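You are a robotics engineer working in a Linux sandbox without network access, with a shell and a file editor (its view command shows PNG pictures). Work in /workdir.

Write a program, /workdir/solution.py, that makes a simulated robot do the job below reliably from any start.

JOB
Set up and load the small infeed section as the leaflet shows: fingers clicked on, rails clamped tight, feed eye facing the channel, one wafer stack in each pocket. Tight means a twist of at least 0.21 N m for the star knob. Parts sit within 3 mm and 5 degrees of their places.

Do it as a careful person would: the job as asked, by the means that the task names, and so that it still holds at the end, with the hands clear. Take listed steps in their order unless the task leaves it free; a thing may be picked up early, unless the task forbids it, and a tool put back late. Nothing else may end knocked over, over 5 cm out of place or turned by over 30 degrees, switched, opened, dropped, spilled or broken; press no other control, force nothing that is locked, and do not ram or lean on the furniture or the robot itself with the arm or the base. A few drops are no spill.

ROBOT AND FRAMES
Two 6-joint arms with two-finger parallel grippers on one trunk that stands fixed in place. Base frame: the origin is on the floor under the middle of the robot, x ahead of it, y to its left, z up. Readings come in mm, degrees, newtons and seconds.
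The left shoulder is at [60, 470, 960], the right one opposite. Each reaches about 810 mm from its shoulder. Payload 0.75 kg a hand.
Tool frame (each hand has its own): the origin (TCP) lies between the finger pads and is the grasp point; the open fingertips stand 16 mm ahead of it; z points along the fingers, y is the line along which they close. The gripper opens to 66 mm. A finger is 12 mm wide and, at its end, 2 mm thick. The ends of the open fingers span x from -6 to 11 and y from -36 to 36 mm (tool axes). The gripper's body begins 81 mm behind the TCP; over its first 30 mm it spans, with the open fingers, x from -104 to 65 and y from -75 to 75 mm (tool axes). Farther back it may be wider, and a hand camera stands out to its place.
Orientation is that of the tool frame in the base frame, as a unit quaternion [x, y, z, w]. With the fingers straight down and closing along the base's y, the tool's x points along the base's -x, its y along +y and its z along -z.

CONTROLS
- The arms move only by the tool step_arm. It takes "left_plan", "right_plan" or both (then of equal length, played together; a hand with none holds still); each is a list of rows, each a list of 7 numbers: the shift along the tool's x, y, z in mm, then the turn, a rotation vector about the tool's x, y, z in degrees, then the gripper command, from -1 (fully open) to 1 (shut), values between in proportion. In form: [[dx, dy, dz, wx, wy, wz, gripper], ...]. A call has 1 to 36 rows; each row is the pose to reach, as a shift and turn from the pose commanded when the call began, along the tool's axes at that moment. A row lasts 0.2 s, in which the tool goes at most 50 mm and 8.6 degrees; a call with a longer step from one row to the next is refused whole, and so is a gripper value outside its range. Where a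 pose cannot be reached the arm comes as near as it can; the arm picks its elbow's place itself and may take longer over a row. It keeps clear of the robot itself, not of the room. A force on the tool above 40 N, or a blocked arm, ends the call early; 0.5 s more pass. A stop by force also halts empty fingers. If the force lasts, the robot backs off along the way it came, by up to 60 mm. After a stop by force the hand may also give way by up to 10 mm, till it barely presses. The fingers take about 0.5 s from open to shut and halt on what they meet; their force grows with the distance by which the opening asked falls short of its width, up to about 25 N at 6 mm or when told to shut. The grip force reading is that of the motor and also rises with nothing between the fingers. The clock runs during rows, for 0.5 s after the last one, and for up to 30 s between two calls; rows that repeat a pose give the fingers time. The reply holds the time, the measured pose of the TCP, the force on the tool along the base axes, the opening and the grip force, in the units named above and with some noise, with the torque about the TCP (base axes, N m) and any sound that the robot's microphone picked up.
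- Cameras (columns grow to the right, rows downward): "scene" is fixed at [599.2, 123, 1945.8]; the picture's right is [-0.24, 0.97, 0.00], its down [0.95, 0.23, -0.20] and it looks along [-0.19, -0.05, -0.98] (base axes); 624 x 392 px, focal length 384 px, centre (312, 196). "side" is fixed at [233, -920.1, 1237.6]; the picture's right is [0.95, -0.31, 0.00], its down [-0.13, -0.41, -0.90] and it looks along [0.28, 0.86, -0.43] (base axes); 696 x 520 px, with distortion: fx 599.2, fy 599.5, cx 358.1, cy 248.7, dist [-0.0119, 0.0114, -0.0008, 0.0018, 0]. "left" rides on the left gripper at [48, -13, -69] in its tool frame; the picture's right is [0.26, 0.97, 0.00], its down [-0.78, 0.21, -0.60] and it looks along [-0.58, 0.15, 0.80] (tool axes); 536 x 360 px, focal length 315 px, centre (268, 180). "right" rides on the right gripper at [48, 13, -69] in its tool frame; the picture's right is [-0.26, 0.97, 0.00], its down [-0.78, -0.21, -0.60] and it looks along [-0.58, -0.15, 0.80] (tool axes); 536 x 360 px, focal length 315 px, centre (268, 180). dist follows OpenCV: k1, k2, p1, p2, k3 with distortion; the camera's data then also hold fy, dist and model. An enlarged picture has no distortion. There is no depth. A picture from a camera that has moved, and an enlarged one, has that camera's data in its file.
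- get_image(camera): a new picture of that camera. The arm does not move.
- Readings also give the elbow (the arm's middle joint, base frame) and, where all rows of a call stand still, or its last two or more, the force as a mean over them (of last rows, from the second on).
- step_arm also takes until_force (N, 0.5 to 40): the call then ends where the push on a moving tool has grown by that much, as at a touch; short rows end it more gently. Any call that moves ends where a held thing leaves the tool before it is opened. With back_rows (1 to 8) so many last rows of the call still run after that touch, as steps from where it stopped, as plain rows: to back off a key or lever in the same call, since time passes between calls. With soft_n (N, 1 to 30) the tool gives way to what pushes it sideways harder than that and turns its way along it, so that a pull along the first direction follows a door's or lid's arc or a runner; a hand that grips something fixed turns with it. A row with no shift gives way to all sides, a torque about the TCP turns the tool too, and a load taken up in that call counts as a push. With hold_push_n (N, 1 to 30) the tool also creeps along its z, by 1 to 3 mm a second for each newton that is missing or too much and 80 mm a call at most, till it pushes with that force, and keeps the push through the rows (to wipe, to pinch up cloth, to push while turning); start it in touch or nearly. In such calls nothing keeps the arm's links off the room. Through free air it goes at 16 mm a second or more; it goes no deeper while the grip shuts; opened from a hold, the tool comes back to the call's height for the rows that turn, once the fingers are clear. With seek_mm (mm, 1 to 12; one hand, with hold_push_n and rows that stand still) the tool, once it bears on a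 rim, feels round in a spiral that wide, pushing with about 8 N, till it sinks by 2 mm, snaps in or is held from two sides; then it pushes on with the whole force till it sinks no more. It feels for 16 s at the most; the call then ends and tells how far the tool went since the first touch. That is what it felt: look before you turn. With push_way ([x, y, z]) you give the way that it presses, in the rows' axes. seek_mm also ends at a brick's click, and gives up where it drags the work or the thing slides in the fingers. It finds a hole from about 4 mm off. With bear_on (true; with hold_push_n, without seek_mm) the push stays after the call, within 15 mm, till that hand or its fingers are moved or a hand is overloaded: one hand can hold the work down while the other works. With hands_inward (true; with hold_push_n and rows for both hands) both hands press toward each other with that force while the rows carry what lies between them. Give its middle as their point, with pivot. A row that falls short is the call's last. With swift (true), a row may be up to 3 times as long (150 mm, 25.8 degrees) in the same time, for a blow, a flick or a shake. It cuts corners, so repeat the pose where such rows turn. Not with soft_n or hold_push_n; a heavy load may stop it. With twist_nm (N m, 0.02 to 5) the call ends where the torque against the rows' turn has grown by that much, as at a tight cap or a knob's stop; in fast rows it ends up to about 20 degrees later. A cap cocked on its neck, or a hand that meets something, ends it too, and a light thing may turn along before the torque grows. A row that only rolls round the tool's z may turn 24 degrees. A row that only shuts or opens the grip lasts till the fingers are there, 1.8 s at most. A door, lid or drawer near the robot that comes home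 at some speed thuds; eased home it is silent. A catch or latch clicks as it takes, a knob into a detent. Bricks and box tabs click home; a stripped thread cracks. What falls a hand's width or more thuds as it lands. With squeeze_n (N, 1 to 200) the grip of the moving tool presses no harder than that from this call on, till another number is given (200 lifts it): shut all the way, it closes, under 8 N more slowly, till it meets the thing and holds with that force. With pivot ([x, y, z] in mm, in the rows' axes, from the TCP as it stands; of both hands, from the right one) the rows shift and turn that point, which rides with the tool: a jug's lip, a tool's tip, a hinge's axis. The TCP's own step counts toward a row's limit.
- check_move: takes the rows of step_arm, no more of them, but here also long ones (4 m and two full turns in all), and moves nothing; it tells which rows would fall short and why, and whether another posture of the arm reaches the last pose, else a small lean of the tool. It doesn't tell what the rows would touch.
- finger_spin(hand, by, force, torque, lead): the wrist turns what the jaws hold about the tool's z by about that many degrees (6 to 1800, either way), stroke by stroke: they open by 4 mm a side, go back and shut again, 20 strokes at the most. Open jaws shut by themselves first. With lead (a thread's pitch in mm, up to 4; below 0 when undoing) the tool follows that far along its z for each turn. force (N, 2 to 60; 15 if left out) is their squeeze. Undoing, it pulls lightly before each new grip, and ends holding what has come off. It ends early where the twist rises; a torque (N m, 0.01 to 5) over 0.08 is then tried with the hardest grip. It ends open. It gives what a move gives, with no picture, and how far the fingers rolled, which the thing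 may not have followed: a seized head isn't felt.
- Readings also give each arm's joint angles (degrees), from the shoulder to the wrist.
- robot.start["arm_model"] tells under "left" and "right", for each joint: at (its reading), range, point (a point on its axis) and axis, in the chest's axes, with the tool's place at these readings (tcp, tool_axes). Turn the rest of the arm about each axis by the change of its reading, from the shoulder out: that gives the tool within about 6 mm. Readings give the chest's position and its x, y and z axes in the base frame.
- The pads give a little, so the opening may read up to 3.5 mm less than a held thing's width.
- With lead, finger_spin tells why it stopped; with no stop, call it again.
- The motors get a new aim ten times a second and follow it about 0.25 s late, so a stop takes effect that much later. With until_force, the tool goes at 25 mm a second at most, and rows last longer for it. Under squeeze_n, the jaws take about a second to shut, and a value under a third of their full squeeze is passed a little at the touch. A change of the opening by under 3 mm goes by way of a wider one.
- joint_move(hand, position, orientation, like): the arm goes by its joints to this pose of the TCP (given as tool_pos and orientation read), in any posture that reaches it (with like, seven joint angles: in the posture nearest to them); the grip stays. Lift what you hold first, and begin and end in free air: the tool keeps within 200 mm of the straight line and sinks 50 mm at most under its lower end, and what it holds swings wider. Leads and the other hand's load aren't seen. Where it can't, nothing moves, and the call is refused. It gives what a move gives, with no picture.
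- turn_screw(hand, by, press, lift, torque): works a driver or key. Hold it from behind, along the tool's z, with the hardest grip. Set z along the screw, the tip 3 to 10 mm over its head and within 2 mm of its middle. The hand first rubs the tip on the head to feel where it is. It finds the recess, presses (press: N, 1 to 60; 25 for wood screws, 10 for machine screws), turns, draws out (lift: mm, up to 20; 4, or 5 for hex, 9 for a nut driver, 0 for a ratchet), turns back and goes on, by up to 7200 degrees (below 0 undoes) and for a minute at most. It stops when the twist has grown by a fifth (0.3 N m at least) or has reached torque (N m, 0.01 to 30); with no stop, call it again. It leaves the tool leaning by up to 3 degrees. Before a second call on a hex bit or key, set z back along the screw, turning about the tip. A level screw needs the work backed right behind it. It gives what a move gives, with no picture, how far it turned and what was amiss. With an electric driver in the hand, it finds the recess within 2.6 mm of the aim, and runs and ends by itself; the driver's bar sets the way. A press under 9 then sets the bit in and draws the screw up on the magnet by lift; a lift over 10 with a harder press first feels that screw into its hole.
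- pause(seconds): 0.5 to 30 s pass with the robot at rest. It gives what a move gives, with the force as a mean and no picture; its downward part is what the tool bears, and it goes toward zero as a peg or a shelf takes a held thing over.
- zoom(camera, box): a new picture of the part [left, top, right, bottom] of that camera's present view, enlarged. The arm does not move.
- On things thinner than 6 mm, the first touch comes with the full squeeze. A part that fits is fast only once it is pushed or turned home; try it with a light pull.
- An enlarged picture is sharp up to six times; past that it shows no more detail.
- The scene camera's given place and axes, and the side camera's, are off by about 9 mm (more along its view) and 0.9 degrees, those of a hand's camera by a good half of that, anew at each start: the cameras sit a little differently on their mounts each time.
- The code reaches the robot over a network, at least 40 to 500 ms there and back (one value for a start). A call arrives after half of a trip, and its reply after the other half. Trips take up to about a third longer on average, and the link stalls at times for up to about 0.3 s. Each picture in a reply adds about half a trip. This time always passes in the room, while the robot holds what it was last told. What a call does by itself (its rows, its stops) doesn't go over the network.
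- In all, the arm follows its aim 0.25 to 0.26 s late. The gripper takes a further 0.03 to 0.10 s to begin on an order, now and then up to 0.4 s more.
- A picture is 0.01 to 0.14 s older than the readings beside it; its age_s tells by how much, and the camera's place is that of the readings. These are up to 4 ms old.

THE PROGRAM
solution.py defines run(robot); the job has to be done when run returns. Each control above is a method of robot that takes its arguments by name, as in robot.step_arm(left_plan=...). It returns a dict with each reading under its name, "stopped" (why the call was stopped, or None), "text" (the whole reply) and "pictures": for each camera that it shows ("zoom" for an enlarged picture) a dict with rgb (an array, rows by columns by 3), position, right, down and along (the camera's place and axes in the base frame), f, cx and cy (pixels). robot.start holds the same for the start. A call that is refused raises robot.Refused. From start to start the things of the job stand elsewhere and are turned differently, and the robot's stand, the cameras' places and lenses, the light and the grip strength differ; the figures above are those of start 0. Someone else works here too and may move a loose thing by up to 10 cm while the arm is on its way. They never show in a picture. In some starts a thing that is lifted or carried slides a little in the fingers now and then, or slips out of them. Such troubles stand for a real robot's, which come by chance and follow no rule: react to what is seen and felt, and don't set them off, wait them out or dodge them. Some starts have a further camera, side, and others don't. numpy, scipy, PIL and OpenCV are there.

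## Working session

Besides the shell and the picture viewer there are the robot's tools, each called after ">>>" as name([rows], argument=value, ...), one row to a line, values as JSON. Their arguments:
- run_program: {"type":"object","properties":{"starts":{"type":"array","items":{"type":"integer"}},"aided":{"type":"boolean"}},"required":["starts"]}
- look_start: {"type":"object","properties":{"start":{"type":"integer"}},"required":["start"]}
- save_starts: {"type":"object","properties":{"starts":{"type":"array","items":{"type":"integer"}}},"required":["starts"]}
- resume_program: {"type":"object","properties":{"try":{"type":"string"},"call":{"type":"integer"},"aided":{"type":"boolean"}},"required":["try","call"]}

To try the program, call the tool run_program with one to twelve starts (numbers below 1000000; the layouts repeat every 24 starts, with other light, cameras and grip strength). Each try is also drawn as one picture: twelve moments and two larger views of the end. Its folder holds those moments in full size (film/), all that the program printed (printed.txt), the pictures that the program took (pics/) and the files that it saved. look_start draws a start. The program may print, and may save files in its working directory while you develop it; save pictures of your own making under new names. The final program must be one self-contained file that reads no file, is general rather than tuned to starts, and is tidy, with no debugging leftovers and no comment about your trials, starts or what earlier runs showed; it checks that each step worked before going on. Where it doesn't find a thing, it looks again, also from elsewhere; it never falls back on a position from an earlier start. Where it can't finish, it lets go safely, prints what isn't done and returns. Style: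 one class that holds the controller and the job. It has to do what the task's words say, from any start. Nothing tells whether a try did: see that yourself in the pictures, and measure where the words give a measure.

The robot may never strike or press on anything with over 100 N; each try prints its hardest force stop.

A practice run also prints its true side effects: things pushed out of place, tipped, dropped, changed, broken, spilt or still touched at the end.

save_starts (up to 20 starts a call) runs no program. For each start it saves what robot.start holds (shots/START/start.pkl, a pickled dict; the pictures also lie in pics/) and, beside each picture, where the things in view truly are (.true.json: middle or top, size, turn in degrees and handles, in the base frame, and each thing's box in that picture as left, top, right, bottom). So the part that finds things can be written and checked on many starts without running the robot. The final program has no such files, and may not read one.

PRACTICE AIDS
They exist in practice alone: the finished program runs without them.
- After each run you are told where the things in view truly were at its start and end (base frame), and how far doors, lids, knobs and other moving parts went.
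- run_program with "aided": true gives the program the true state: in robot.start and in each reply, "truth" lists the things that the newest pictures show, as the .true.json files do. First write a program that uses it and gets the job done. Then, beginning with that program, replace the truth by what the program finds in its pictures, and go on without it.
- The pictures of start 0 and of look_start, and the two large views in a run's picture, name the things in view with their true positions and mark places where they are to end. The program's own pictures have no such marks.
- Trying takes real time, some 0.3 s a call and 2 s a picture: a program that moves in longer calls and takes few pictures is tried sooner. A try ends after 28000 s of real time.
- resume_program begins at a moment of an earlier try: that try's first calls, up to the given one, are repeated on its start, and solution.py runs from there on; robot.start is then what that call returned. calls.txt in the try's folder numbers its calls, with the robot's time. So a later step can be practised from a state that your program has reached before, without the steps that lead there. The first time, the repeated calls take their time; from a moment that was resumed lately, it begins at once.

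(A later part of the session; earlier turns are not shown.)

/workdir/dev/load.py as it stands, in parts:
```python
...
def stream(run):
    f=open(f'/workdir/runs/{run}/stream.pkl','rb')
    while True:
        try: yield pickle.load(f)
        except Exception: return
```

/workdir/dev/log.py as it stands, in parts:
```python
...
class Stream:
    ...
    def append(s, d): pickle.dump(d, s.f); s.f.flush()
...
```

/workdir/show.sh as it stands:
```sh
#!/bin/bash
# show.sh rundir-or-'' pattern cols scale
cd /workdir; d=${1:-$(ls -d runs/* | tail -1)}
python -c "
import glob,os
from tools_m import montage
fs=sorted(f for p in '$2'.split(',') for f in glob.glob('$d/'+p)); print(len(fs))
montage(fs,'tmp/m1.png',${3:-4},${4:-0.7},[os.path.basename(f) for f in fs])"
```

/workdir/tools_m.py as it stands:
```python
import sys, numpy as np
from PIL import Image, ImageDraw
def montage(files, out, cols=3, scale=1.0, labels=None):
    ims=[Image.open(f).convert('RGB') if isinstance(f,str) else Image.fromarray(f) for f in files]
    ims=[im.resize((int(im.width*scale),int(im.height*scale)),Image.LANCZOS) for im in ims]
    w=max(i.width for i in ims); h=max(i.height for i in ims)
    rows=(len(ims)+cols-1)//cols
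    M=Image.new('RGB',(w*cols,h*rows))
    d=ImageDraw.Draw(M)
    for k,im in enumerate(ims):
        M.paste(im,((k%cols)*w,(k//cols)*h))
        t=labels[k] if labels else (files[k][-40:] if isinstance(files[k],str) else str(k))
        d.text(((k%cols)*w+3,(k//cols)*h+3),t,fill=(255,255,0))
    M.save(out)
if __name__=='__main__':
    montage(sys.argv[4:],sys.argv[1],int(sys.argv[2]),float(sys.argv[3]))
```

>>> run_program(starts=[20,21,22,23,30,32,35,36])

```text
start 20: the program ran to its end; ended at 2112 s after 970 calls; force stops 0; side effects: none; picture: runs/046_start20/film.png
truly, at the start (base frame, mm): short guide rail middle [287.0, -66.0, 749.0], turned -90.0 degrees; short guide rail middle [350.0, -56.0, 749.0], turned -89.0 degrees; small wafer stack middle [348.0, -370.0, 764.0], turned 49.0 degrees; small wafer stack middle [518.0, -570.0, 764.0], turned -31.0 degrees; small wafer stack middle [623.0, -182.0, 764.0], turned -75.0 degrees; small wafer stack middle [454.0, -438.0, 764.0], turned 102.0 degrees; small wafer stack middle [607.0, -405.0, 764.0], turned -29.0 degrees; small wafer stack middle [339.0, -565.0, 764.0], turned -127.0 degrees; pusher finger middle [576.0, 352.0, 764.0], turned -33.0 degrees; pusher finger middle [407.0, 247.0, 764.0], turned -15.0 degrees; pusher finger middle [283.0, 216.0, 764.0], turned -121.0 degrees; pusher finger middle [403.0, 127.0, 764.0], turned -68.0 degrees; pusher finger middle [294.0, 286.0, 764.0], turned -86.0 degrees; pusher finger middle [745.0, 278.0, 764.0], turned 163.0 degrees; pusher finger middle [350.0, 382.0, 764.0], turned 114.0 degrees; star knob middle [346.0, 235.0, 753.0], turned -24.0 degrees
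truly, at the end (base frame, mm): short guide rail middle [551.0, -70.0, 795.0], turned -90.0 degrees; short guide rail middle [458.0, -71.0, 795.0], turned -90.0 degrees; small wafer stack middle [505.0, -187.0, 808.0], turned 90.0 degrees; small wafer stack middle [505.0, 48.0, 808.0], turned -90.0 degrees; small wafer stack middle [505.0, -264.0, 808.0], turned -90.0 degrees; small wafer stack middle [505.0, -32.0, 808.0], turned -90.0 degrees; small wafer stack middle [505.0, 125.0, 808.0], turned 90.0 degrees; small wafer stack middle [505.0, -108.0, 808.0], turned -90.0 degrees; pusher finger middle [505.0, -70.0, 795.0], turned -90.0 degrees; pusher finger middle [505.0, -148.0, 795.0], turned 91.0 degrees; pusher finger middle [505.0, -304.0, 795.0], turned -90.0 degrees; pusher finger middle [505.0, -226.0, 795.0], turned -90.0 degrees; pusher finger middle [505.0, 86.0, 795.0], turned -90.0 degrees; pusher finger middle [505.0, 164.0, 795.0], turned 90.0 degrees; pusher finger middle [505.0, 8.0, 795.0], turned -90.0 degrees; star knob middle [459.0, 87.0, 817.0], turned 78.0 degrees
The infeed section is set up and loaded.

start 21: the program ran to its end; ended at 2461 s after 1126 calls; force stops 0; side effects: none; picture: runs/046_start21/film.png
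truly, at the start (base frame, mm): short guide rail middle [314.0, 26.0, 749.0], turned -89.0 degrees; short guide rail middle [387.0, -52.0, 749.0], turned -90.0 degrees; small wafer stack middle [319.0, -278.0, 764.0], turned 162.0 degrees; small wafer stack middle [779.0, -322.0, 764.0], turned 112.0 degrees; small wafer stack middle [708.0, -358.0, 764.0], turned 90.0 degrees; small wafer stack middle [360.0, -502.0, 764.0], turned -157.0 degrees; small wafer stack middle [665.0, -168.0, 764.0], turned -160.0 degrees; small wafer stack middle [355.0, -401.0, 764.0], turned 98.0 degrees; pusher finger middle [440.0, 525.0, 764.0], turned -92.0 degrees; pusher finger middle [661.0, 341.0, 764.0], turned -163.0 degrees; pusher finger middle [675.0, 415.0, 764.0], turned 170.0 degrees; pusher finger middle [336.0, 513.0, 764.0], turned -23.0 degrees; pusher finger middle [485.0, 287.0, 764.0], turned -167.0 degrees; pusher finger middle [446.0, 76.0, 764.0], turned 37.0 degrees; pusher finger middle [423.0, 353.0, 764.0], turned -126.0 degrees; star knob middle [690.0, 192.0, 753.0], turned 7.0 degrees
truly, at the end (base frame, mm): short guide rail middle [601.0, -20.0, 795.0], turned -90.0 degrees; short guide rail middle [508.0, -20.0, 795.0], turned -90.0 degrees; small wafer stack middle [555.0, -59.0, 809.0], turned 90.0 degrees; small wafer stack middle [555.0, 174.0, 808.0], turned -90.0 degrees; small wafer stack middle [555.0, -136.0, 809.0], turned 90.0 degrees; small wafer stack middle [555.0, 97.0, 809.0], turned -90.0 degrees; small wafer stack middle [555.0, -215.0, 808.0], turned -90.0 degrees; small wafer stack middle [555.0, 20.0, 809.0], turned -90.0 degrees; pusher finger middle [555.0, 136.0, 795.0], turned -90.0 degrees; pusher finger middle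 [555.0, -176.0, 795.0], turned 90.0 degrees; pusher finger middle [555.0, -98.0, 795.0], turned 90.0 degrees; pusher finger middle [555.0, -20.0, 795.0], turned 91.0 degrees; pusher finger middle [555.0, 214.0, 795.0], turned -90.0 degrees; pusher finger middle [555.0, -254.0, 795.0], turned 90.0 degrees; pusher finger middle [555.0, 58.0, 795.0], turned 90.0 degrees; star knob middle [508.0, -175.0, 817.0], turned 130.0 degrees
The infeed section is set up and loaded.

start 22: the program ran to its end; ended at 2378 s after 1112 calls; force stops 0; side effects: none; picture: runs/046_start22/film.png
truly, at the start (base frame, mm): short guide rail middle [330.0, 20.0, 749.0], turned -89.0 degrees; short guide rail middle [416.0, -30.0, 749.0], turned -89.0 degrees; small wafer stack middle [543.0, -380.0, 764.0], turned -45.0 degrees; small wafer stack middle [682.0, -299.0, 764.0], turned -24.0 degrees; small wafer stack middle [509.0, -487.0, 764.0], turned 34.0 degrees; small wafer stack middle [409.0, -442.0, 764.0], turned -113.0 degrees; small wafer stack middle [368.0, -340.0, 764.0], turned 24.0 degrees; small wafer stack middle [653.0, -446.0, 764.0], turned 159.0 degrees; pusher finger middle [631.0, 293.0, 764.0], turned -69.0 degrees; pusher finger middle [381.0, 412.0, 764.0], turned -24.0 degrees; pusher finger middle [572.0, 394.0, 764.0], turned -126.0 degrees; pusher finger middle [633.0, 486.0, 764.0], turned 42.0 degrees; pusher finger middle [629.0, 249.0, 764.0], turned 168.0 degrees; pusher finger middle [480.0, 327.0, 764.0], turned -30.0 degrees; pusher finger middle [444.0, 396.0, 764.0], turned 152.0 degrees; star knob middle [428.0, 313.0, 753.0], turned 108.0 degrees
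truly, at the end (base frame, mm): short guide rail middle [509.0, -21.0, 795.0], turned -90.0 degrees; short guide rail middle [601.0, -19.0, 795.0], turned -90.0 degrees; small wafer stack middle [555.0, 174.0, 808.0], turned 90.0 degrees; small wafer stack middle [555.0, -214.0, 808.0], turned -90.0 degrees; small wafer stack middle [555.0, -136.0, 808.0], turned 90.0 degrees; small wafer stack middle [555.0, -58.0, 809.0], turned 90.0 degrees; small wafer stack middle [555.0, 19.0, 808.0], turned 90.0 degrees; small wafer stack middle [555.0, 96.0, 808.0], turned -90.0 degrees; pusher finger middle [555.0, -254.0, 795.0], turned -90.0 degrees; pusher finger middle [555.0, -20.0, 795.0], turned -90.0 degrees; pusher finger middle [555.0, 136.0, 795.0], turned -90.0 degrees; pusher finger middle [555.0, -176.0, 795.0], turned -90.0 degrees; pusher finger middle [555.0, 214.0, 795.0], turned -90.0 degrees; pusher finger middle [555.0, -98.0, 795.0], turned -90.0 degrees; pusher finger middle [555.0, 58.0, 795.0], turned -90.0 degrees; star knob middle [508.0, 136.0, 817.0], turned -135.0 degrees
Trying again: the stack slipped out of the left hand
The infeed section is set up and loaded.

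start 23: the program ran to its end; ended at 2280 s after 1099 calls; force stops 0; side effects: none; picture: runs/046_start23/film.png
truly, at the start (base frame, mm): short guide rail middle [333.0, 180.0, 749.0], turned 86.0 degrees; short guide rail middle [421.0, 264.0, 749.0], turned 92.0 degrees; small wafer stack middle [372.0, -174.0, 764.0], turned -60.0 degrees; small wafer stack middle [328.0, -307.0, 764.0], turned -147.0 degrees; small wafer stack middle [508.0, -327.0, 764.0], turned -176.0 degrees; small wafer stack middle [653.0, -222.0, 764.0], turned -103.0 degrees; small wafer stack middle [550.0, -231.0, 764.0], turned 114.0 degrees; small wafer stack middle [511.0, -126.0, 764.0], turned 92.0 degrees; pusher finger middle [341.0, 588.0, 764.0], turned 138.0 degrees; pusher finger middle [379.0, 632.0, 764.0], turned 79.0 degrees; pusher finger middle [435.0, 549.0, 764.0], turned 131.0 degrees; pusher finger middle [421.0, 604.0, 764.0], turned -75.0 degrees; pusher finger middle [668.0, 271.0, 764.0], turned -143.0 degrees; pusher finger middle [579.0, 707.0, 764.0], turned -167.0 degrees; pusher finger middle [636.0, 553.0, 764.0], turned 74.0 degrees; star knob middle [509.0, 628.0, 753.0], turned 6.0 degrees
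truly, at the end (base frame, mm): short guide rail middle [602.0, 179.0, 795.0], turned 90.0 degrees; short guide rail middle [508.0, 180.0, 795.0], turned 90.0 degrees; small wafer stack middle [555.0, 296.0, 808.0], turned 90.0 degrees; small wafer stack middle [555.0, 141.0, 808.0], turned 90.0 degrees; small wafer stack middle [555.0, 63.0, 808.0], turned -90.0 degrees; small wafer stack middle [555.0, -14.0, 808.0], turned -90.0 degrees; small wafer stack middle [555.0, 219.0, 808.0], turned -90.0 degrees; small wafer stack middle [555.0, 375.0, 809.0], turned 90.0 degrees; pusher finger middle [555.0, 258.0, 795.0], turned 90.0 degrees; pusher finger middle [555.0, -54.0, 795.0], turned -89.0 degrees; pusher finger middle [555.0, 336.0, 795.0], turned 90.0 degrees; pusher finger middle [555.0, 24.0, 795.0], turned 90.0 degrees; pusher finger middle [555.0, 414.0, 795.0], turned -90.0 degrees; pusher finger middle [555.0, 180.0, 795.0], turned 90.0 degrees; pusher finger middle [555.0, 102.0, 795.0], turned 90.0 degrees; star knob middle [601.0, 337.0, 817.0], turned 114.0 degrees
The infeed section is set up and loaded.

start 30: the program ran to its end; ended at 2173 s after 976 calls; force stops 0; side effects: none; picture: runs/046_start30/film.png
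truly, at the start (base frame, mm): short guide rail middle [271.0, -31.0, 749.0], turned -92.0 degrees; short guide rail middle [371.0, -101.0, 749.0], turned -90.0 degrees; small wafer stack middle [319.0, -418.0, 764.0], turned -24.0 degrees; small wafer stack middle [291.0, -550.0, 764.0], turned -59.0 degrees; small wafer stack middle [720.0, -446.0, 764.0], turned 161.0 degrees; small wafer stack middle [378.0, -538.0, 764.0], turned 98.0 degrees; small wafer stack middle [480.0, -536.0, 764.0], turned 73.0 degrees; small wafer stack middle [477.0, -426.0, 764.0], turned -174.0 degrees; pusher finger middle [267.0, 434.0, 764.0], turned 110.0 degrees; pusher finger middle [482.0, 262.0, 764.0], turned 62.0 degrees; pusher finger middle [416.0, 357.0, 764.0], turned -121.0 degrees; pusher finger middle [371.0, 268.0, 764.0], turned -161.0 degrees; pusher finger middle [553.0, 429.0, 764.0], turned -110.0 degrees; pusher finger middle [507.0, 464.0, 764.0], turned 118.0 degrees; pusher finger middle [352.0, 377.0, 764.0], turned -162.0 degrees; star knob middle [644.0, 153.0, 753.0], turned -56.0 degrees
truly, at the end (base frame, mm): short guide rail middle [459.0, -71.0, 795.0], turned -90.0 degrees; short guide rail middle [551.0, -70.0, 795.0], turned -90.0 degrees; small wafer stack middle [505.0, 47.0, 808.0], turned -90.0 degrees; small wafer stack middle [505.0, -266.0, 808.0], turned -90.0 degrees; small wafer stack middle [505.0, 124.0, 808.0], turned -90.0 degrees; small wafer stack middle [505.0, -186.0, 809.0], turned 90.0 degrees; small wafer stack middle [505.0, -31.0, 809.0], turned -90.0 degrees; small wafer stack middle [505.0, -110.0, 809.0], turned -91.0 degrees; pusher finger middle [505.0, -226.0, 795.0], turned 90.0 degrees; pusher finger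 middle [505.0, -148.0, 795.0], turned 90.0 degrees; pusher finger middle [505.0, 164.0, 795.0], turned -90.0 degrees; pusher finger middle [505.0, 8.0, 795.0], turned -90.0 degrees; pusher finger middle [505.0, 86.0, 795.0], turned -90.0 degrees; pusher finger middle [505.0, -70.0, 795.0], turned 90.0 degrees; pusher finger middle [505.0, -304.0, 795.0], turned 90.0 degrees; star knob middle [459.0, -226.0, 817.0], turned 13.0 degrees
The infeed section is set up and loaded.

start 32: the program ran to its end; ended at 2316 s after 1068 calls; force stops 0; side effects: none; picture: runs/046_start32/film.png
truly, at the start (base frame, mm): short guide rail middle [283.0, 0.0, 749.0], turned -90.0 degrees; short guide rail middle [360.0, -14.0, 749.0], turned -93.0 degrees; small wafer stack middle [343.0, -351.0, 764.0], turned 83.0 degrees; small wafer stack middle [455.0, -494.0, 764.0], turned 99.0 degrees; small wafer stack middle [341.0, -481.0, 764.0], turned -143.0 degrees; small wafer stack middle [529.0, -381.0, 764.0], turned -5.0 degrees; small wafer stack middle [433.0, -390.0, 764.0], turned 126.0 degrees; small wafer stack middle [608.0, -405.0, 764.0], turned -6.0 degrees; pusher finger middle [356.0, 489.0, 764.0], turned -39.0 degrees; pusher finger middle [587.0, 441.0, 764.0], turned -115.0 degrees; pusher finger middle [393.0, 299.0, 764.0], turned -121.0 degrees; pusher finger middle [290.0, 469.0, 764.0], turned 103.0 degrees; pusher finger middle [416.0, 346.0, 764.0], turned 169.0 degrees; pusher finger middle [521.0, 436.0, 764.0], turned -143.0 degrees; pusher finger middle [608.0, 84.0, 764.0], turned 110.0 degrees; star knob middle [421.0, 498.0, 753.0], turned 145.0 degrees
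truly, at the end (base frame, mm): short guide rail middle [459.0, -20.0, 795.0], turned -90.0 degrees; short guide rail middle [551.0, -20.0, 795.0], turned -90.0 degrees; small wafer stack middle [505.0, -214.0, 809.0], turned 90.0 degrees; small wafer stack middle [505.0, 19.0, 809.0], turned 90.0 degrees; small wafer stack middle [505.0, -136.0, 808.0], turned -90.0 degrees; small wafer stack middle [505.0, 175.0, 808.0], turned 90.0 degrees; small wafer stack middle [505.0, -58.0, 809.0], turned -90.0 degrees; small wafer stack middle [505.0, 96.0, 809.0], turned -90.0 degrees; pusher finger middle [505.0, -20.0, 795.0], turned 90.0 degrees; pusher finger middle [505.0, 58.0, 795.0], turned -90.0 degrees; pusher finger middle [505.0, -176.0, 795.0], turned 90.0 degrees; pusher finger middle [505.0, 136.0, 795.0], turned 90.0 degrees; pusher finger middle [505.0, -254.0, 795.0], turned -89.0 degrees; pusher finger middle [505.0, -98.0, 795.0], turned 90.0 degrees; pusher finger middle [505.0, 214.0, 795.0], turned 89.0 degrees; star knob middle [551.0, -176.0, 817.0], turned 167.0 degrees
Trying again: the rail slipped out of the left hand
Trying again: the eye is no longer where it was
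Trying again: the stack slipped out of the right hand
The infeed section is set up and loaded.

start 35: the program ran to its end; ended at 2710 s after 1266 calls; force stops 0; side effects: none; picture: runs/046_start35/film.png
truly, at the start (base frame, mm): short guide rail middle [342.0, -45.0, 749.0], turned -90.0 degrees; short guide rail middle [409.0, -5.0, 749.0], turned -91.0 degrees; small wafer stack middle [726.0, -263.0, 764.0], turned 92.0 degrees; small wafer stack middle [517.0, -369.0, 764.0], turned 124.0 degrees; small wafer stack middle [689.0, -559.0, 764.0], turned 168.0 degrees; small wafer stack middle [324.0, -542.0, 764.0], turned -12.0 degrees; small wafer stack middle [441.0, -458.0, 764.0], turned -63.0 degrees; small wafer stack middle [532.0, -472.0, 764.0], turned 37.0 degrees; pusher finger middle [645.0, 336.0, 764.0], turned 116.0 degrees; pusher finger middle [353.0, 271.0, 764.0], turned 37.0 degrees; pusher finger middle [449.0, 345.0, 764.0], turned 47.0 degrees; pusher finger middle [467.0, -58.0, 764.0], turned 53.0 degrees; pusher finger middle [311.0, 261.0, 764.0], turned 57.0 degrees; pusher finger middle [574.0, 338.0, 764.0], turned 90.0 degrees; pusher finger middle [420.0, 290.0, 764.0], turned 43.0 degrees; star knob middle [384.0, 358.0, 753.0], turned -36.0 degrees
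truly, at the end (base frame, mm): short guide rail middle [509.0, -20.0, 795.0], turned -90.0 degrees; short guide rail middle [602.0, -19.0, 795.0], turned -90.0 degrees; small wafer stack middle [555.0, -215.0, 809.0], turned 90.0 degrees; small wafer stack middle [555.0, 18.0, 808.0], turned 90.0 degrees; small wafer stack middle [555.0, 175.0, 808.0], turned -90.0 degrees; small wafer stack middle [555.0, 97.0, 809.0], turned 90.0 degrees; small wafer stack middle [555.0, -60.0, 808.0], turned 90.0 degrees; small wafer stack middle [555.0, -137.0, 808.0], turned -90.0 degrees; pusher finger middle [555.0, 58.0, 795.0], turned 90.0 degrees; pusher finger middle [555.0, -176.0, 795.0], turned 90.0 degrees; pusher finger middle [555.0, -254.0, 795.0], turned -90.0 degrees; pusher finger middle [555.0, 214.0, 795.0], turned 89.0 degrees; pusher finger middle [555.0, 136.0, 795.0], turned 89.0 degrees; pusher finger middle [555.0, -20.0, 795.0], turned 90.0 degrees; pusher finger middle [555.0, -98.0, 795.0], turned -90.0 degrees; star knob middle [509.0, -176.0, 817.0], turned -7.0 degrees
Trying again: the right hand did not get round the finger
Trying again: the left hand's grip has to be planned anew
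Trying again: the knob is no longer where it was
The infeed section is set up and loaded.

start 36: the program ran to its end; ended at 2497 s after 1193 calls; force stops 0; side effects: none; picture: runs/046_start36/film.png
truly, at the start (base frame, mm): short guide rail middle [342.0, -137.0, 749.0], turned -88.0 degrees; short guide rail middle [409.0, -124.0, 749.0], turned -90.0 degrees; small wafer stack middle [560.0, -597.0, 764.0], turned 160.0 degrees; small wafer stack middle [335.0, -531.0, 764.0], turned 162.0 degrees; small wafer stack middle [470.0, -464.0, 764.0], turned -99.0 degrees; small wafer stack middle [439.0, -543.0, 764.0], turned -70.0 degrees; small wafer stack middle [669.0, -449.0, 764.0], turned -112.0 degrees; small wafer stack middle [723.0, -558.0, 764.0], turned 117.0 degrees; pusher finger middle [468.0, 37.0, 764.0], turned 60.0 degrees; pusher finger middle [291.0, 198.0, 764.0], turned -67.0 degrees; pusher finger middle [515.0, 208.0, 764.0], turned 85.0 degrees; pusher finger middle [640.0, 314.0, 764.0], turned 52.0 degrees; pusher finger middle [464.0, 273.0, 764.0], turned -172.0 degrees; pusher finger middle [447.0, 376.0, 764.0], turned 164.0 degrees; pusher finger middle [429.0, 338.0, 764.0], turned 171.0 degrees; star knob middle [590.0, 206.0, 753.0], turned -56.0 degrees
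truly, at the end (base frame, mm): short guide rail middle [602.0, -119.0, 795.0], turned -90.0 degrees; short guide rail middle [508.0, -120.0, 795.0], turned -90.0 degrees; small wafer stack middle [555.0, -158.0, 809.0], turned 90.0 degrees; small wafer stack middle [555.0, -81.0, 809.0], turned 90.0 degrees; small wafer stack middle [555.0, 74.0, 808.0], turned 90.0 degrees; small wafer stack middle [555.0, -314.0, 809.0], turned -90.0 degrees; small wafer stack middle [555.0, -2.0, 808.0], turned -90.0 degrees; small wafer stack middle [555.0, -236.0, 808.0], turned 90.0 degrees; pusher finger middle [555.0, 114.0, 795.0], turned 90.0 degrees; pusher finger middle [555.0, -198.0, 795.0], turned 90.0 degrees; pusher finger middle [555.0, 36.0, 795.0], turned 90.0 degrees; pusher finger middle [555.0, -354.0, 795.0], turned 90.0 degrees; pusher finger middle [555.0, -120.0, 795.0], turned 90.0 degrees; pusher finger middle [555.0, -276.0, 795.0], turned 90.0 degrees; pusher finger middle [555.0, -42.0, 795.0], turned 90.0 degrees; star knob middle [509.0, 35.0, 817.0], turned -56.0 degrees
Trying again: the right hand did not get round the stack
Trying again: the stack slipped out of the right hand
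Trying again: the stack slipped out of the right hand
The infeed section is set up and loaded.
```

```bash
cd /workdir; ls runs/046_start20 runs/046_start20/film; ls runs/046_start20/pics | wc -l; cat runs/046_start20/printed.txt | cut -c1-300; tail -3 runs/046_start20/calls.txt
```

```text
runs/046_start20:
calls.txt
film
film.png
pics
printed.txt
solution.py

runs/046_start20/film:
00_0s.png
01_53s.png
02_115s.png
03_199s.png
04_336s.png
05_530s.png
06_729s.png
07_947s.png
08_1169s.png
09_1445s.png
10_1778s.png
11_2112s.png
360
The infeed section is set up and loaded.
968 2107.0 s step_arm
969 2107.1 s zoom
970 2112.1 s step_arm
```

View /workdir/runs/046_start23/film.png

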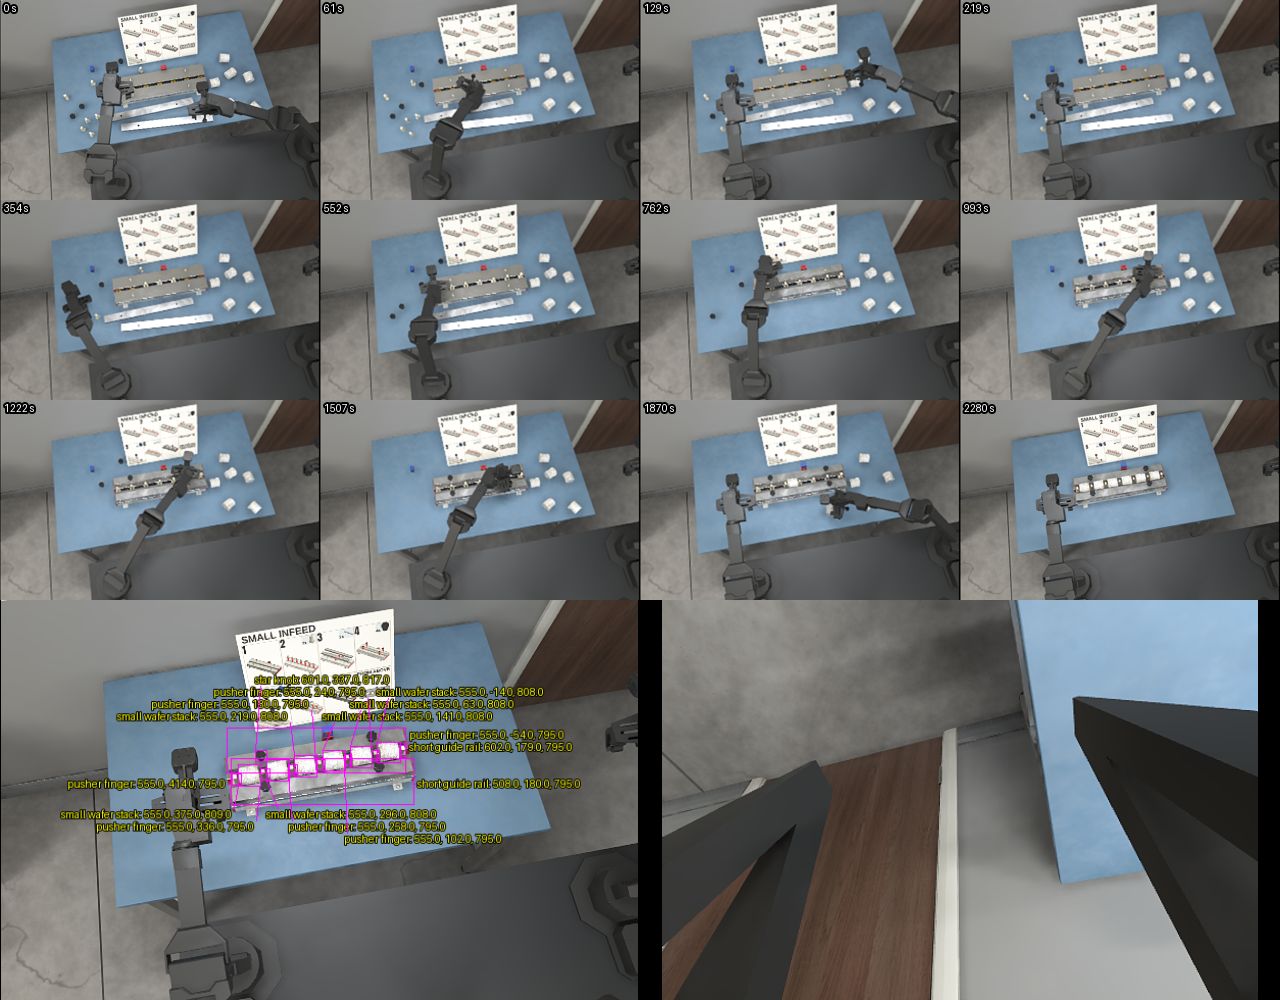

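```bash
cd /workdir && ls runs/046_start20/pics | tail -5; cat runs/046_start20/pics/$(ls runs/046_start20/pics | grep json | tail -1) | cut -c1-600
```

```text
977_zoom.png
993_zoom.json
993_zoom.png
999_left.json
999_left.png
{"position": [464.9, 119.2, 952.3], "right": [-0.2273, 0.9739, -0.0026], "down": [0.7977, 0.1877, 0.5732], "along": [0.5586, 0.1282, -0.8195], "f": 315.4, "cx": 268.0, "cy": 180.0, "age_s": 0.039}
```

```bash
cd /workdir && cat > dev/endcheck.py <<'E'
# usage: endcheck.py RUN:bedx,bedy ...  -> tmp/m1.png : per run the last picture of the eye and of each knob + film end
import sys, glob, json, numpy as np, cv2
rows=[]
for a in sys.argv[1:]:
    run,b=a.split(':'); bed=np.array([*map(float,b.split(',')),740.]); d=f'/workdir/runs/{run}'
    fs=sorted(glob.glob(d+'/pics/*.json'),key=lambda f:-int(f.split('/')[-1].split('_')[0])); cams=[(f,json.load(open(f))) for f in fs]; row=[]
    for k,p in enumerate([(86.5,-39.1,72)]+[(x,y,74) for x in (46.5,-46.5) for y in (156,-156)]):
        tile=np.zeros((170,170,3),np.uint8)
        for f,c in cams:
            if 'scene' in f or 'side' in f: continue
            r=bed+p-c['position']; z=r@c['along']
            if z<60 or np.linalg.norm(r)>330 or (k==0 and r[0]<0.45*np.linalg.norm(r)) or -r[2]>0.85*np.linalg.norm(r): continue
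            u,v=c['f']*(r@c['right'])/z+c['cx'],c['f']*(r@c['down'])/z+c['cy']; h=c['f']*42/z
            if not(h*.8<u<536-h*.8 and h*.8<v<(360-h*.5 if 'zoom' in f else 150)) and not ('zoom' in f and abs(u-268)<150 and abs(v-180)<120): continue
            im=cv2.imread(f[:-4]+'png')
            if 'zoom' in f and h>150: u,v,h=268,180,180
            tile=cv2.resize(cv2.getRectSubPix(im,(int(2*h),int(2*h)),(u,v)),(170,170),interpolation=cv2.INTER_CUBIC)
            cv2.putText(tile,run.split('start')[1]+' '+f.split('/')[-1][:-5],(2,12),0,.4,(0,255,255)); break
        row.append(tile)
    end=cv2.imread(sorted(glob.glob(d+'/film/*.png'))[-1]); row.append(cv2.resize(end,(272,170),interpolation=cv2.INTER_AREA)); rows.append(np.hstack(row))
cv2.imwrite('/workdir/tmp/m1.png',np.vstack(rows))
E
python dev/endcheck.py 046_start20:505,-70 046_start21:555,-20 046_start22:555,-20 046_start23:555,180 046_start30:505,-70 046_start32:505,-20 046_start35:555,-20 046_start36:555,-120
```

```text
(no output)
```

View /workdir/tmp/m1.png

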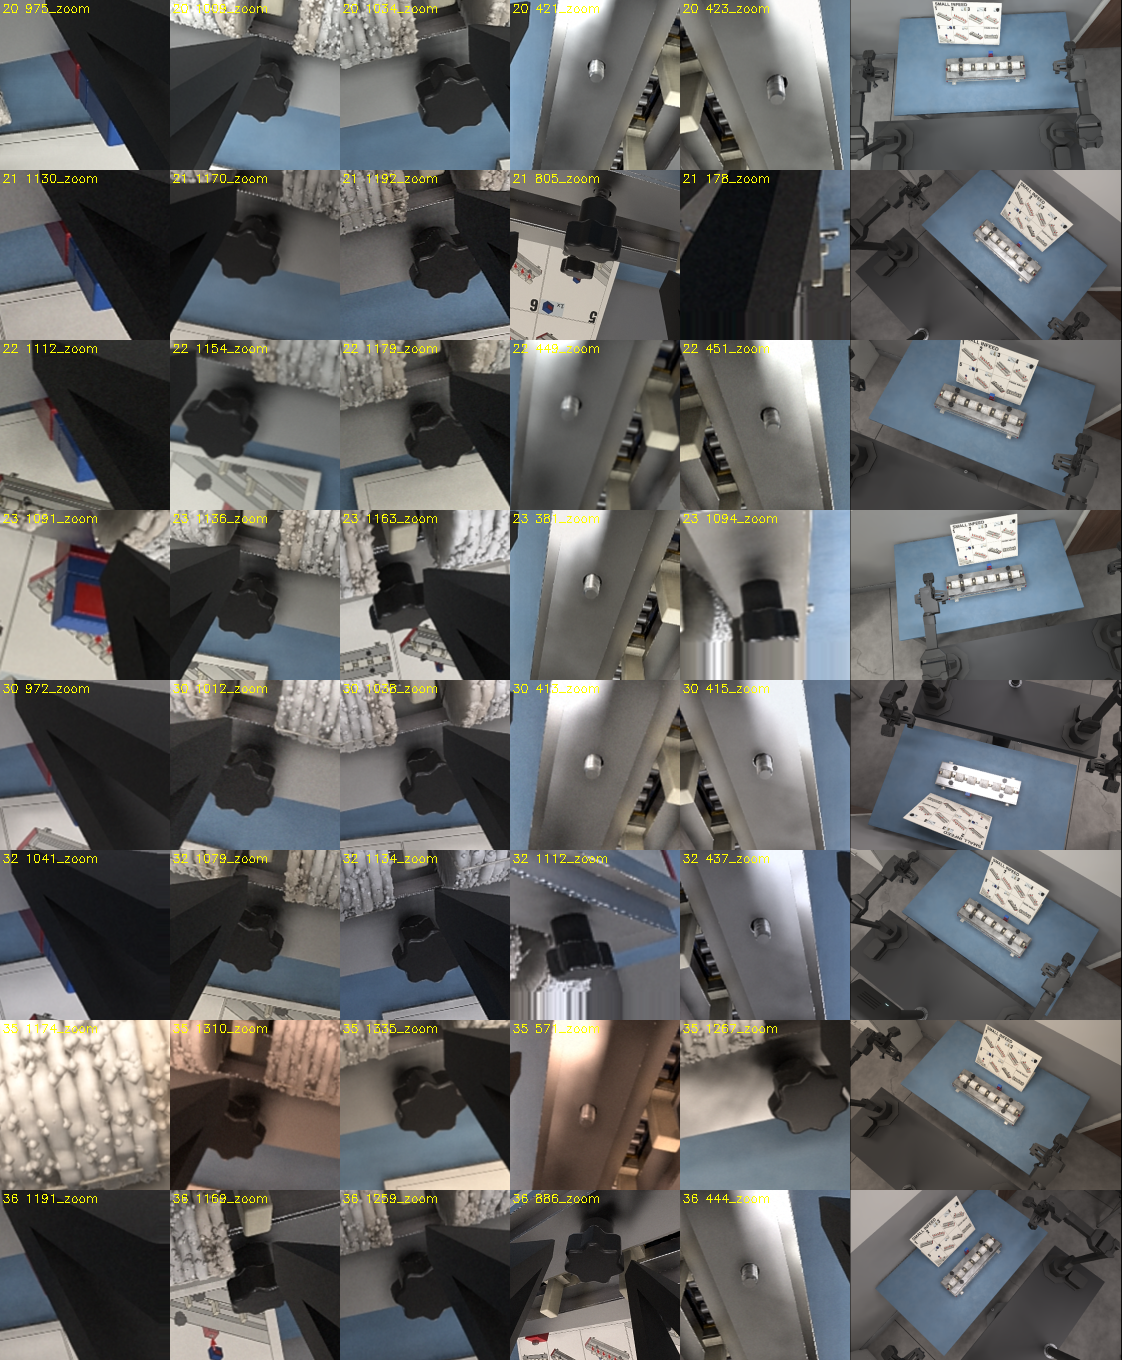

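```bash
cd /workdir && cat > dev/endcheck.py <<'E'
# usage: endcheck.py RUN:bedx,bedy ...  -> tmp/m1.png : per run the last zoom on the eye and on each knob + last wide picture
import sys, glob, json, numpy as np, cv2
rows=[]; N=140
for a in sys.argv[1:]:
    run,b=a.split(':'); bed=np.array([*map(float,b.split(',')),740.]); d=f'/workdir/runs/{run}'
    fs=sorted(glob.glob(d+'/pics/*.json'),key=lambda f:-int(f.split('/')[-1].split('_')[0])); cams=[(f,json.load(open(f))) for f in fs]; row=[]
    for k,p in enumerate([(86.5,-39.1,79)]+[(x,y,77) for x in (46.5,-46.5) for y in (156,-156)]):
        tile=np.zeros((N,N*3//2,3),np.uint8)
        for f,c in cams:
            r=bed+p-c['position']; z=r@c['along']
            if 'zoom' not in f or z<60 or np.linalg.norm(r)>330 or np.sqrt(max(r@r-z*z,0))>22: continue
            tile=cv2.resize(cv2.imread(f[:-4]+'png'),(N*3//2,N),interpolation=cv2.INTER_AREA)
            cv2.putText(tile,run.split('start')[1]+' '+f.split('/')[-1].split('_')[0],(2,12),0,.4,(0,255,255)); break
        row.append(tile)
    rows.append(np.hstack(row))
cv2.imwrite('/workdir/tmp/m1.png',np.vstack(rows))
E
python dev/endcheck.py 046_start20:505,-70 046_start21:555,-20 046_start22:555,-20 046_start23:555,180 046_start30:505,-70 046_start32:505,-20 046_start35:555,-20 046_start36:555,-120
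```

```text
(no output)
```

View /workdir/tmp/m1.png

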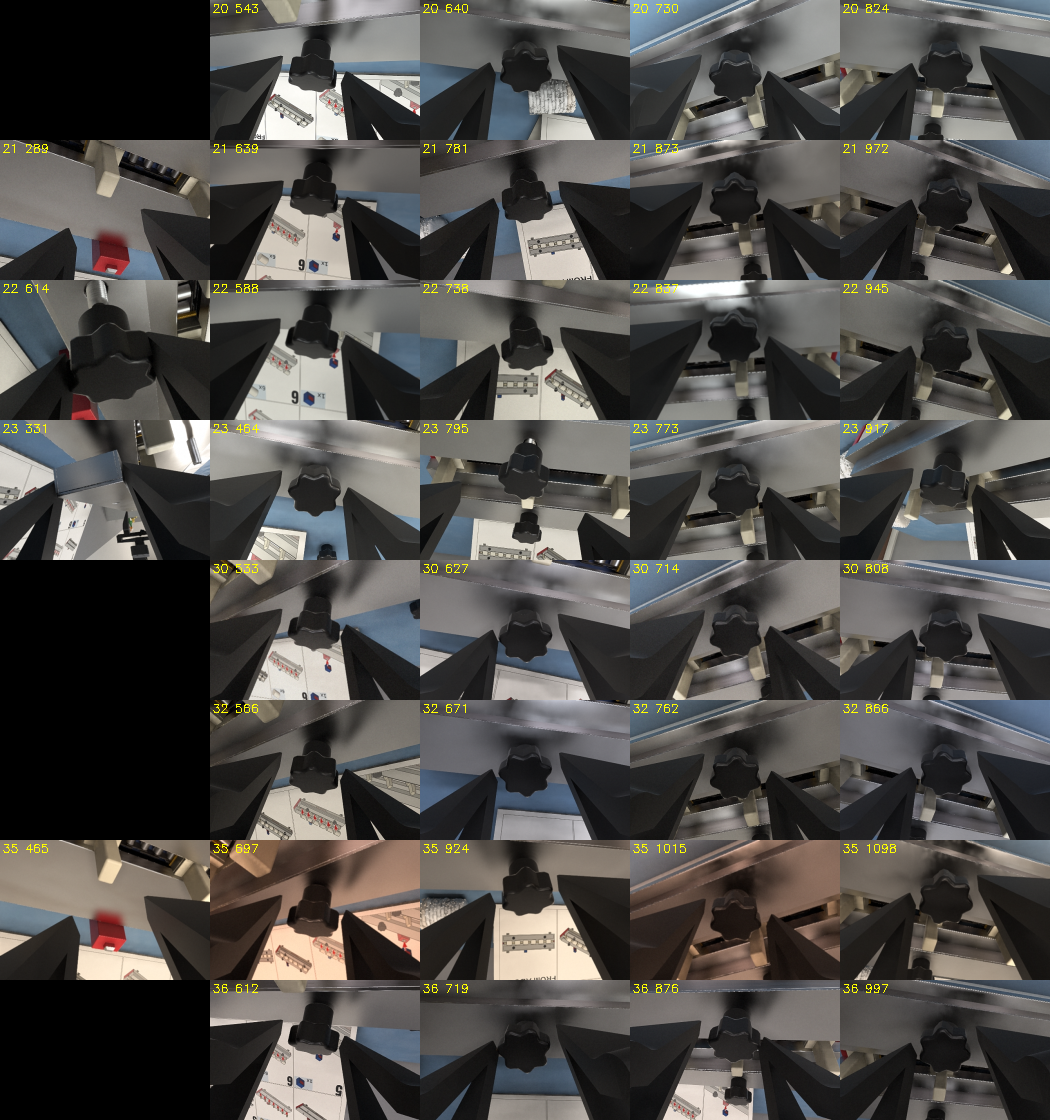

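```bash
cd /workdir && sed -i "s/or np.sqrt(max(r@r-z\*z,0))>22: continue/or np.hypot(r@c['right']-(268-c['cx'])*z\/c['f'],r@c['down']-(180-c['cy'])*z\/c['f'])>20: continue/" dev/endcheck.py && python dev/endcheck.py 046_start20:505,-70 046_start21:555,-20 046_start22:555,-20 046_start23:555,180 046_start30:505,-70 046_start32:505,-20 046_start35:555,-20 046_start36:555,-120
```

```text
(no output)
```

View /workdir/tmp/m1.png

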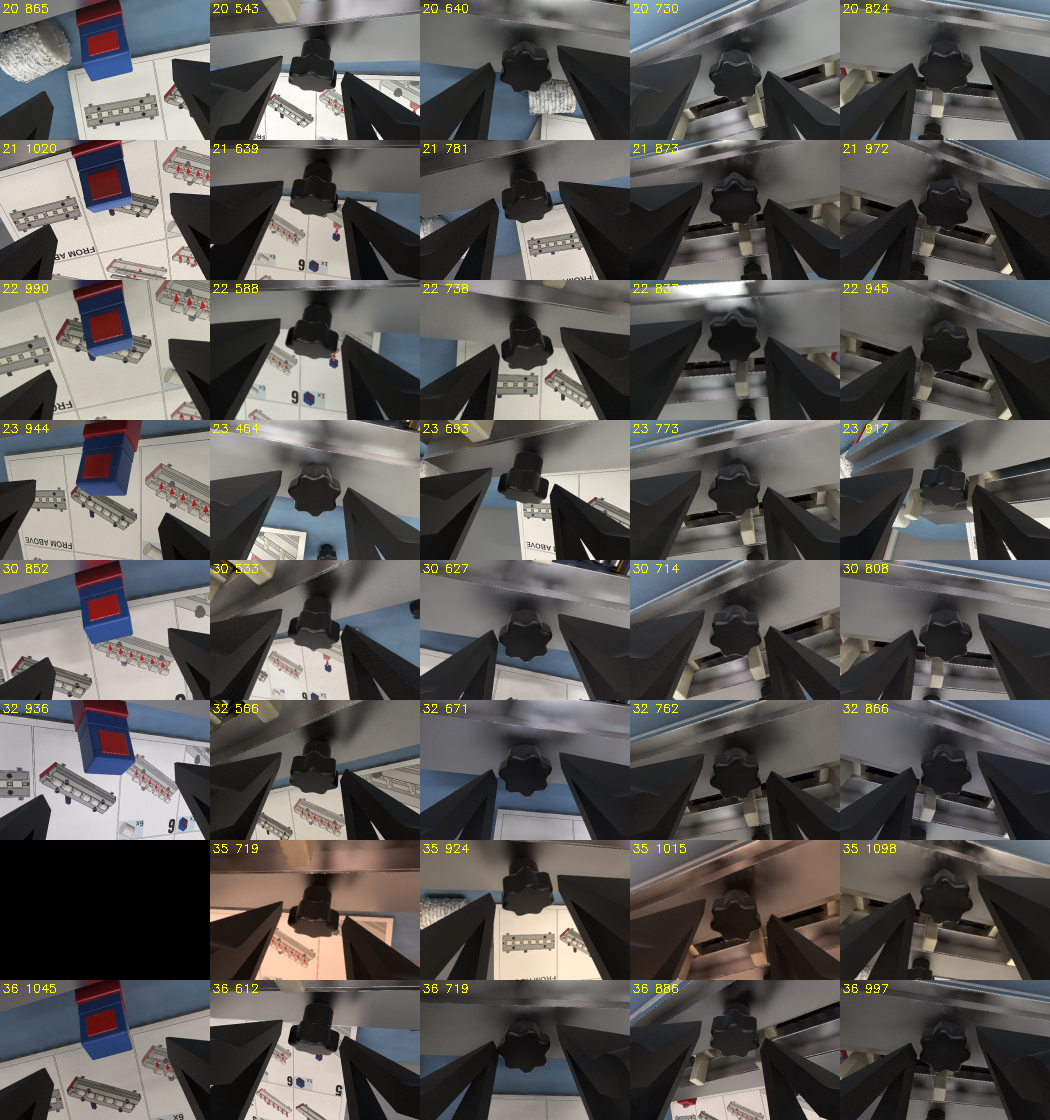

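```bash
cd /workdir && ./show.sh runs/046_start35/pics '11[2-5]?_zoom.png' 4 0.5
```

```text
5
```

View /workdir/tmp/m1.png

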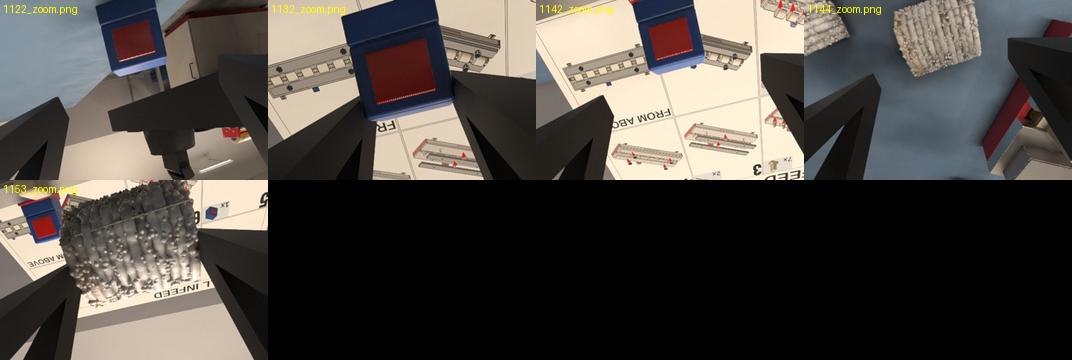

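```bash
cd /workdir; cmp solution.py dev/final_046.py && echo same
```

```text
same
```

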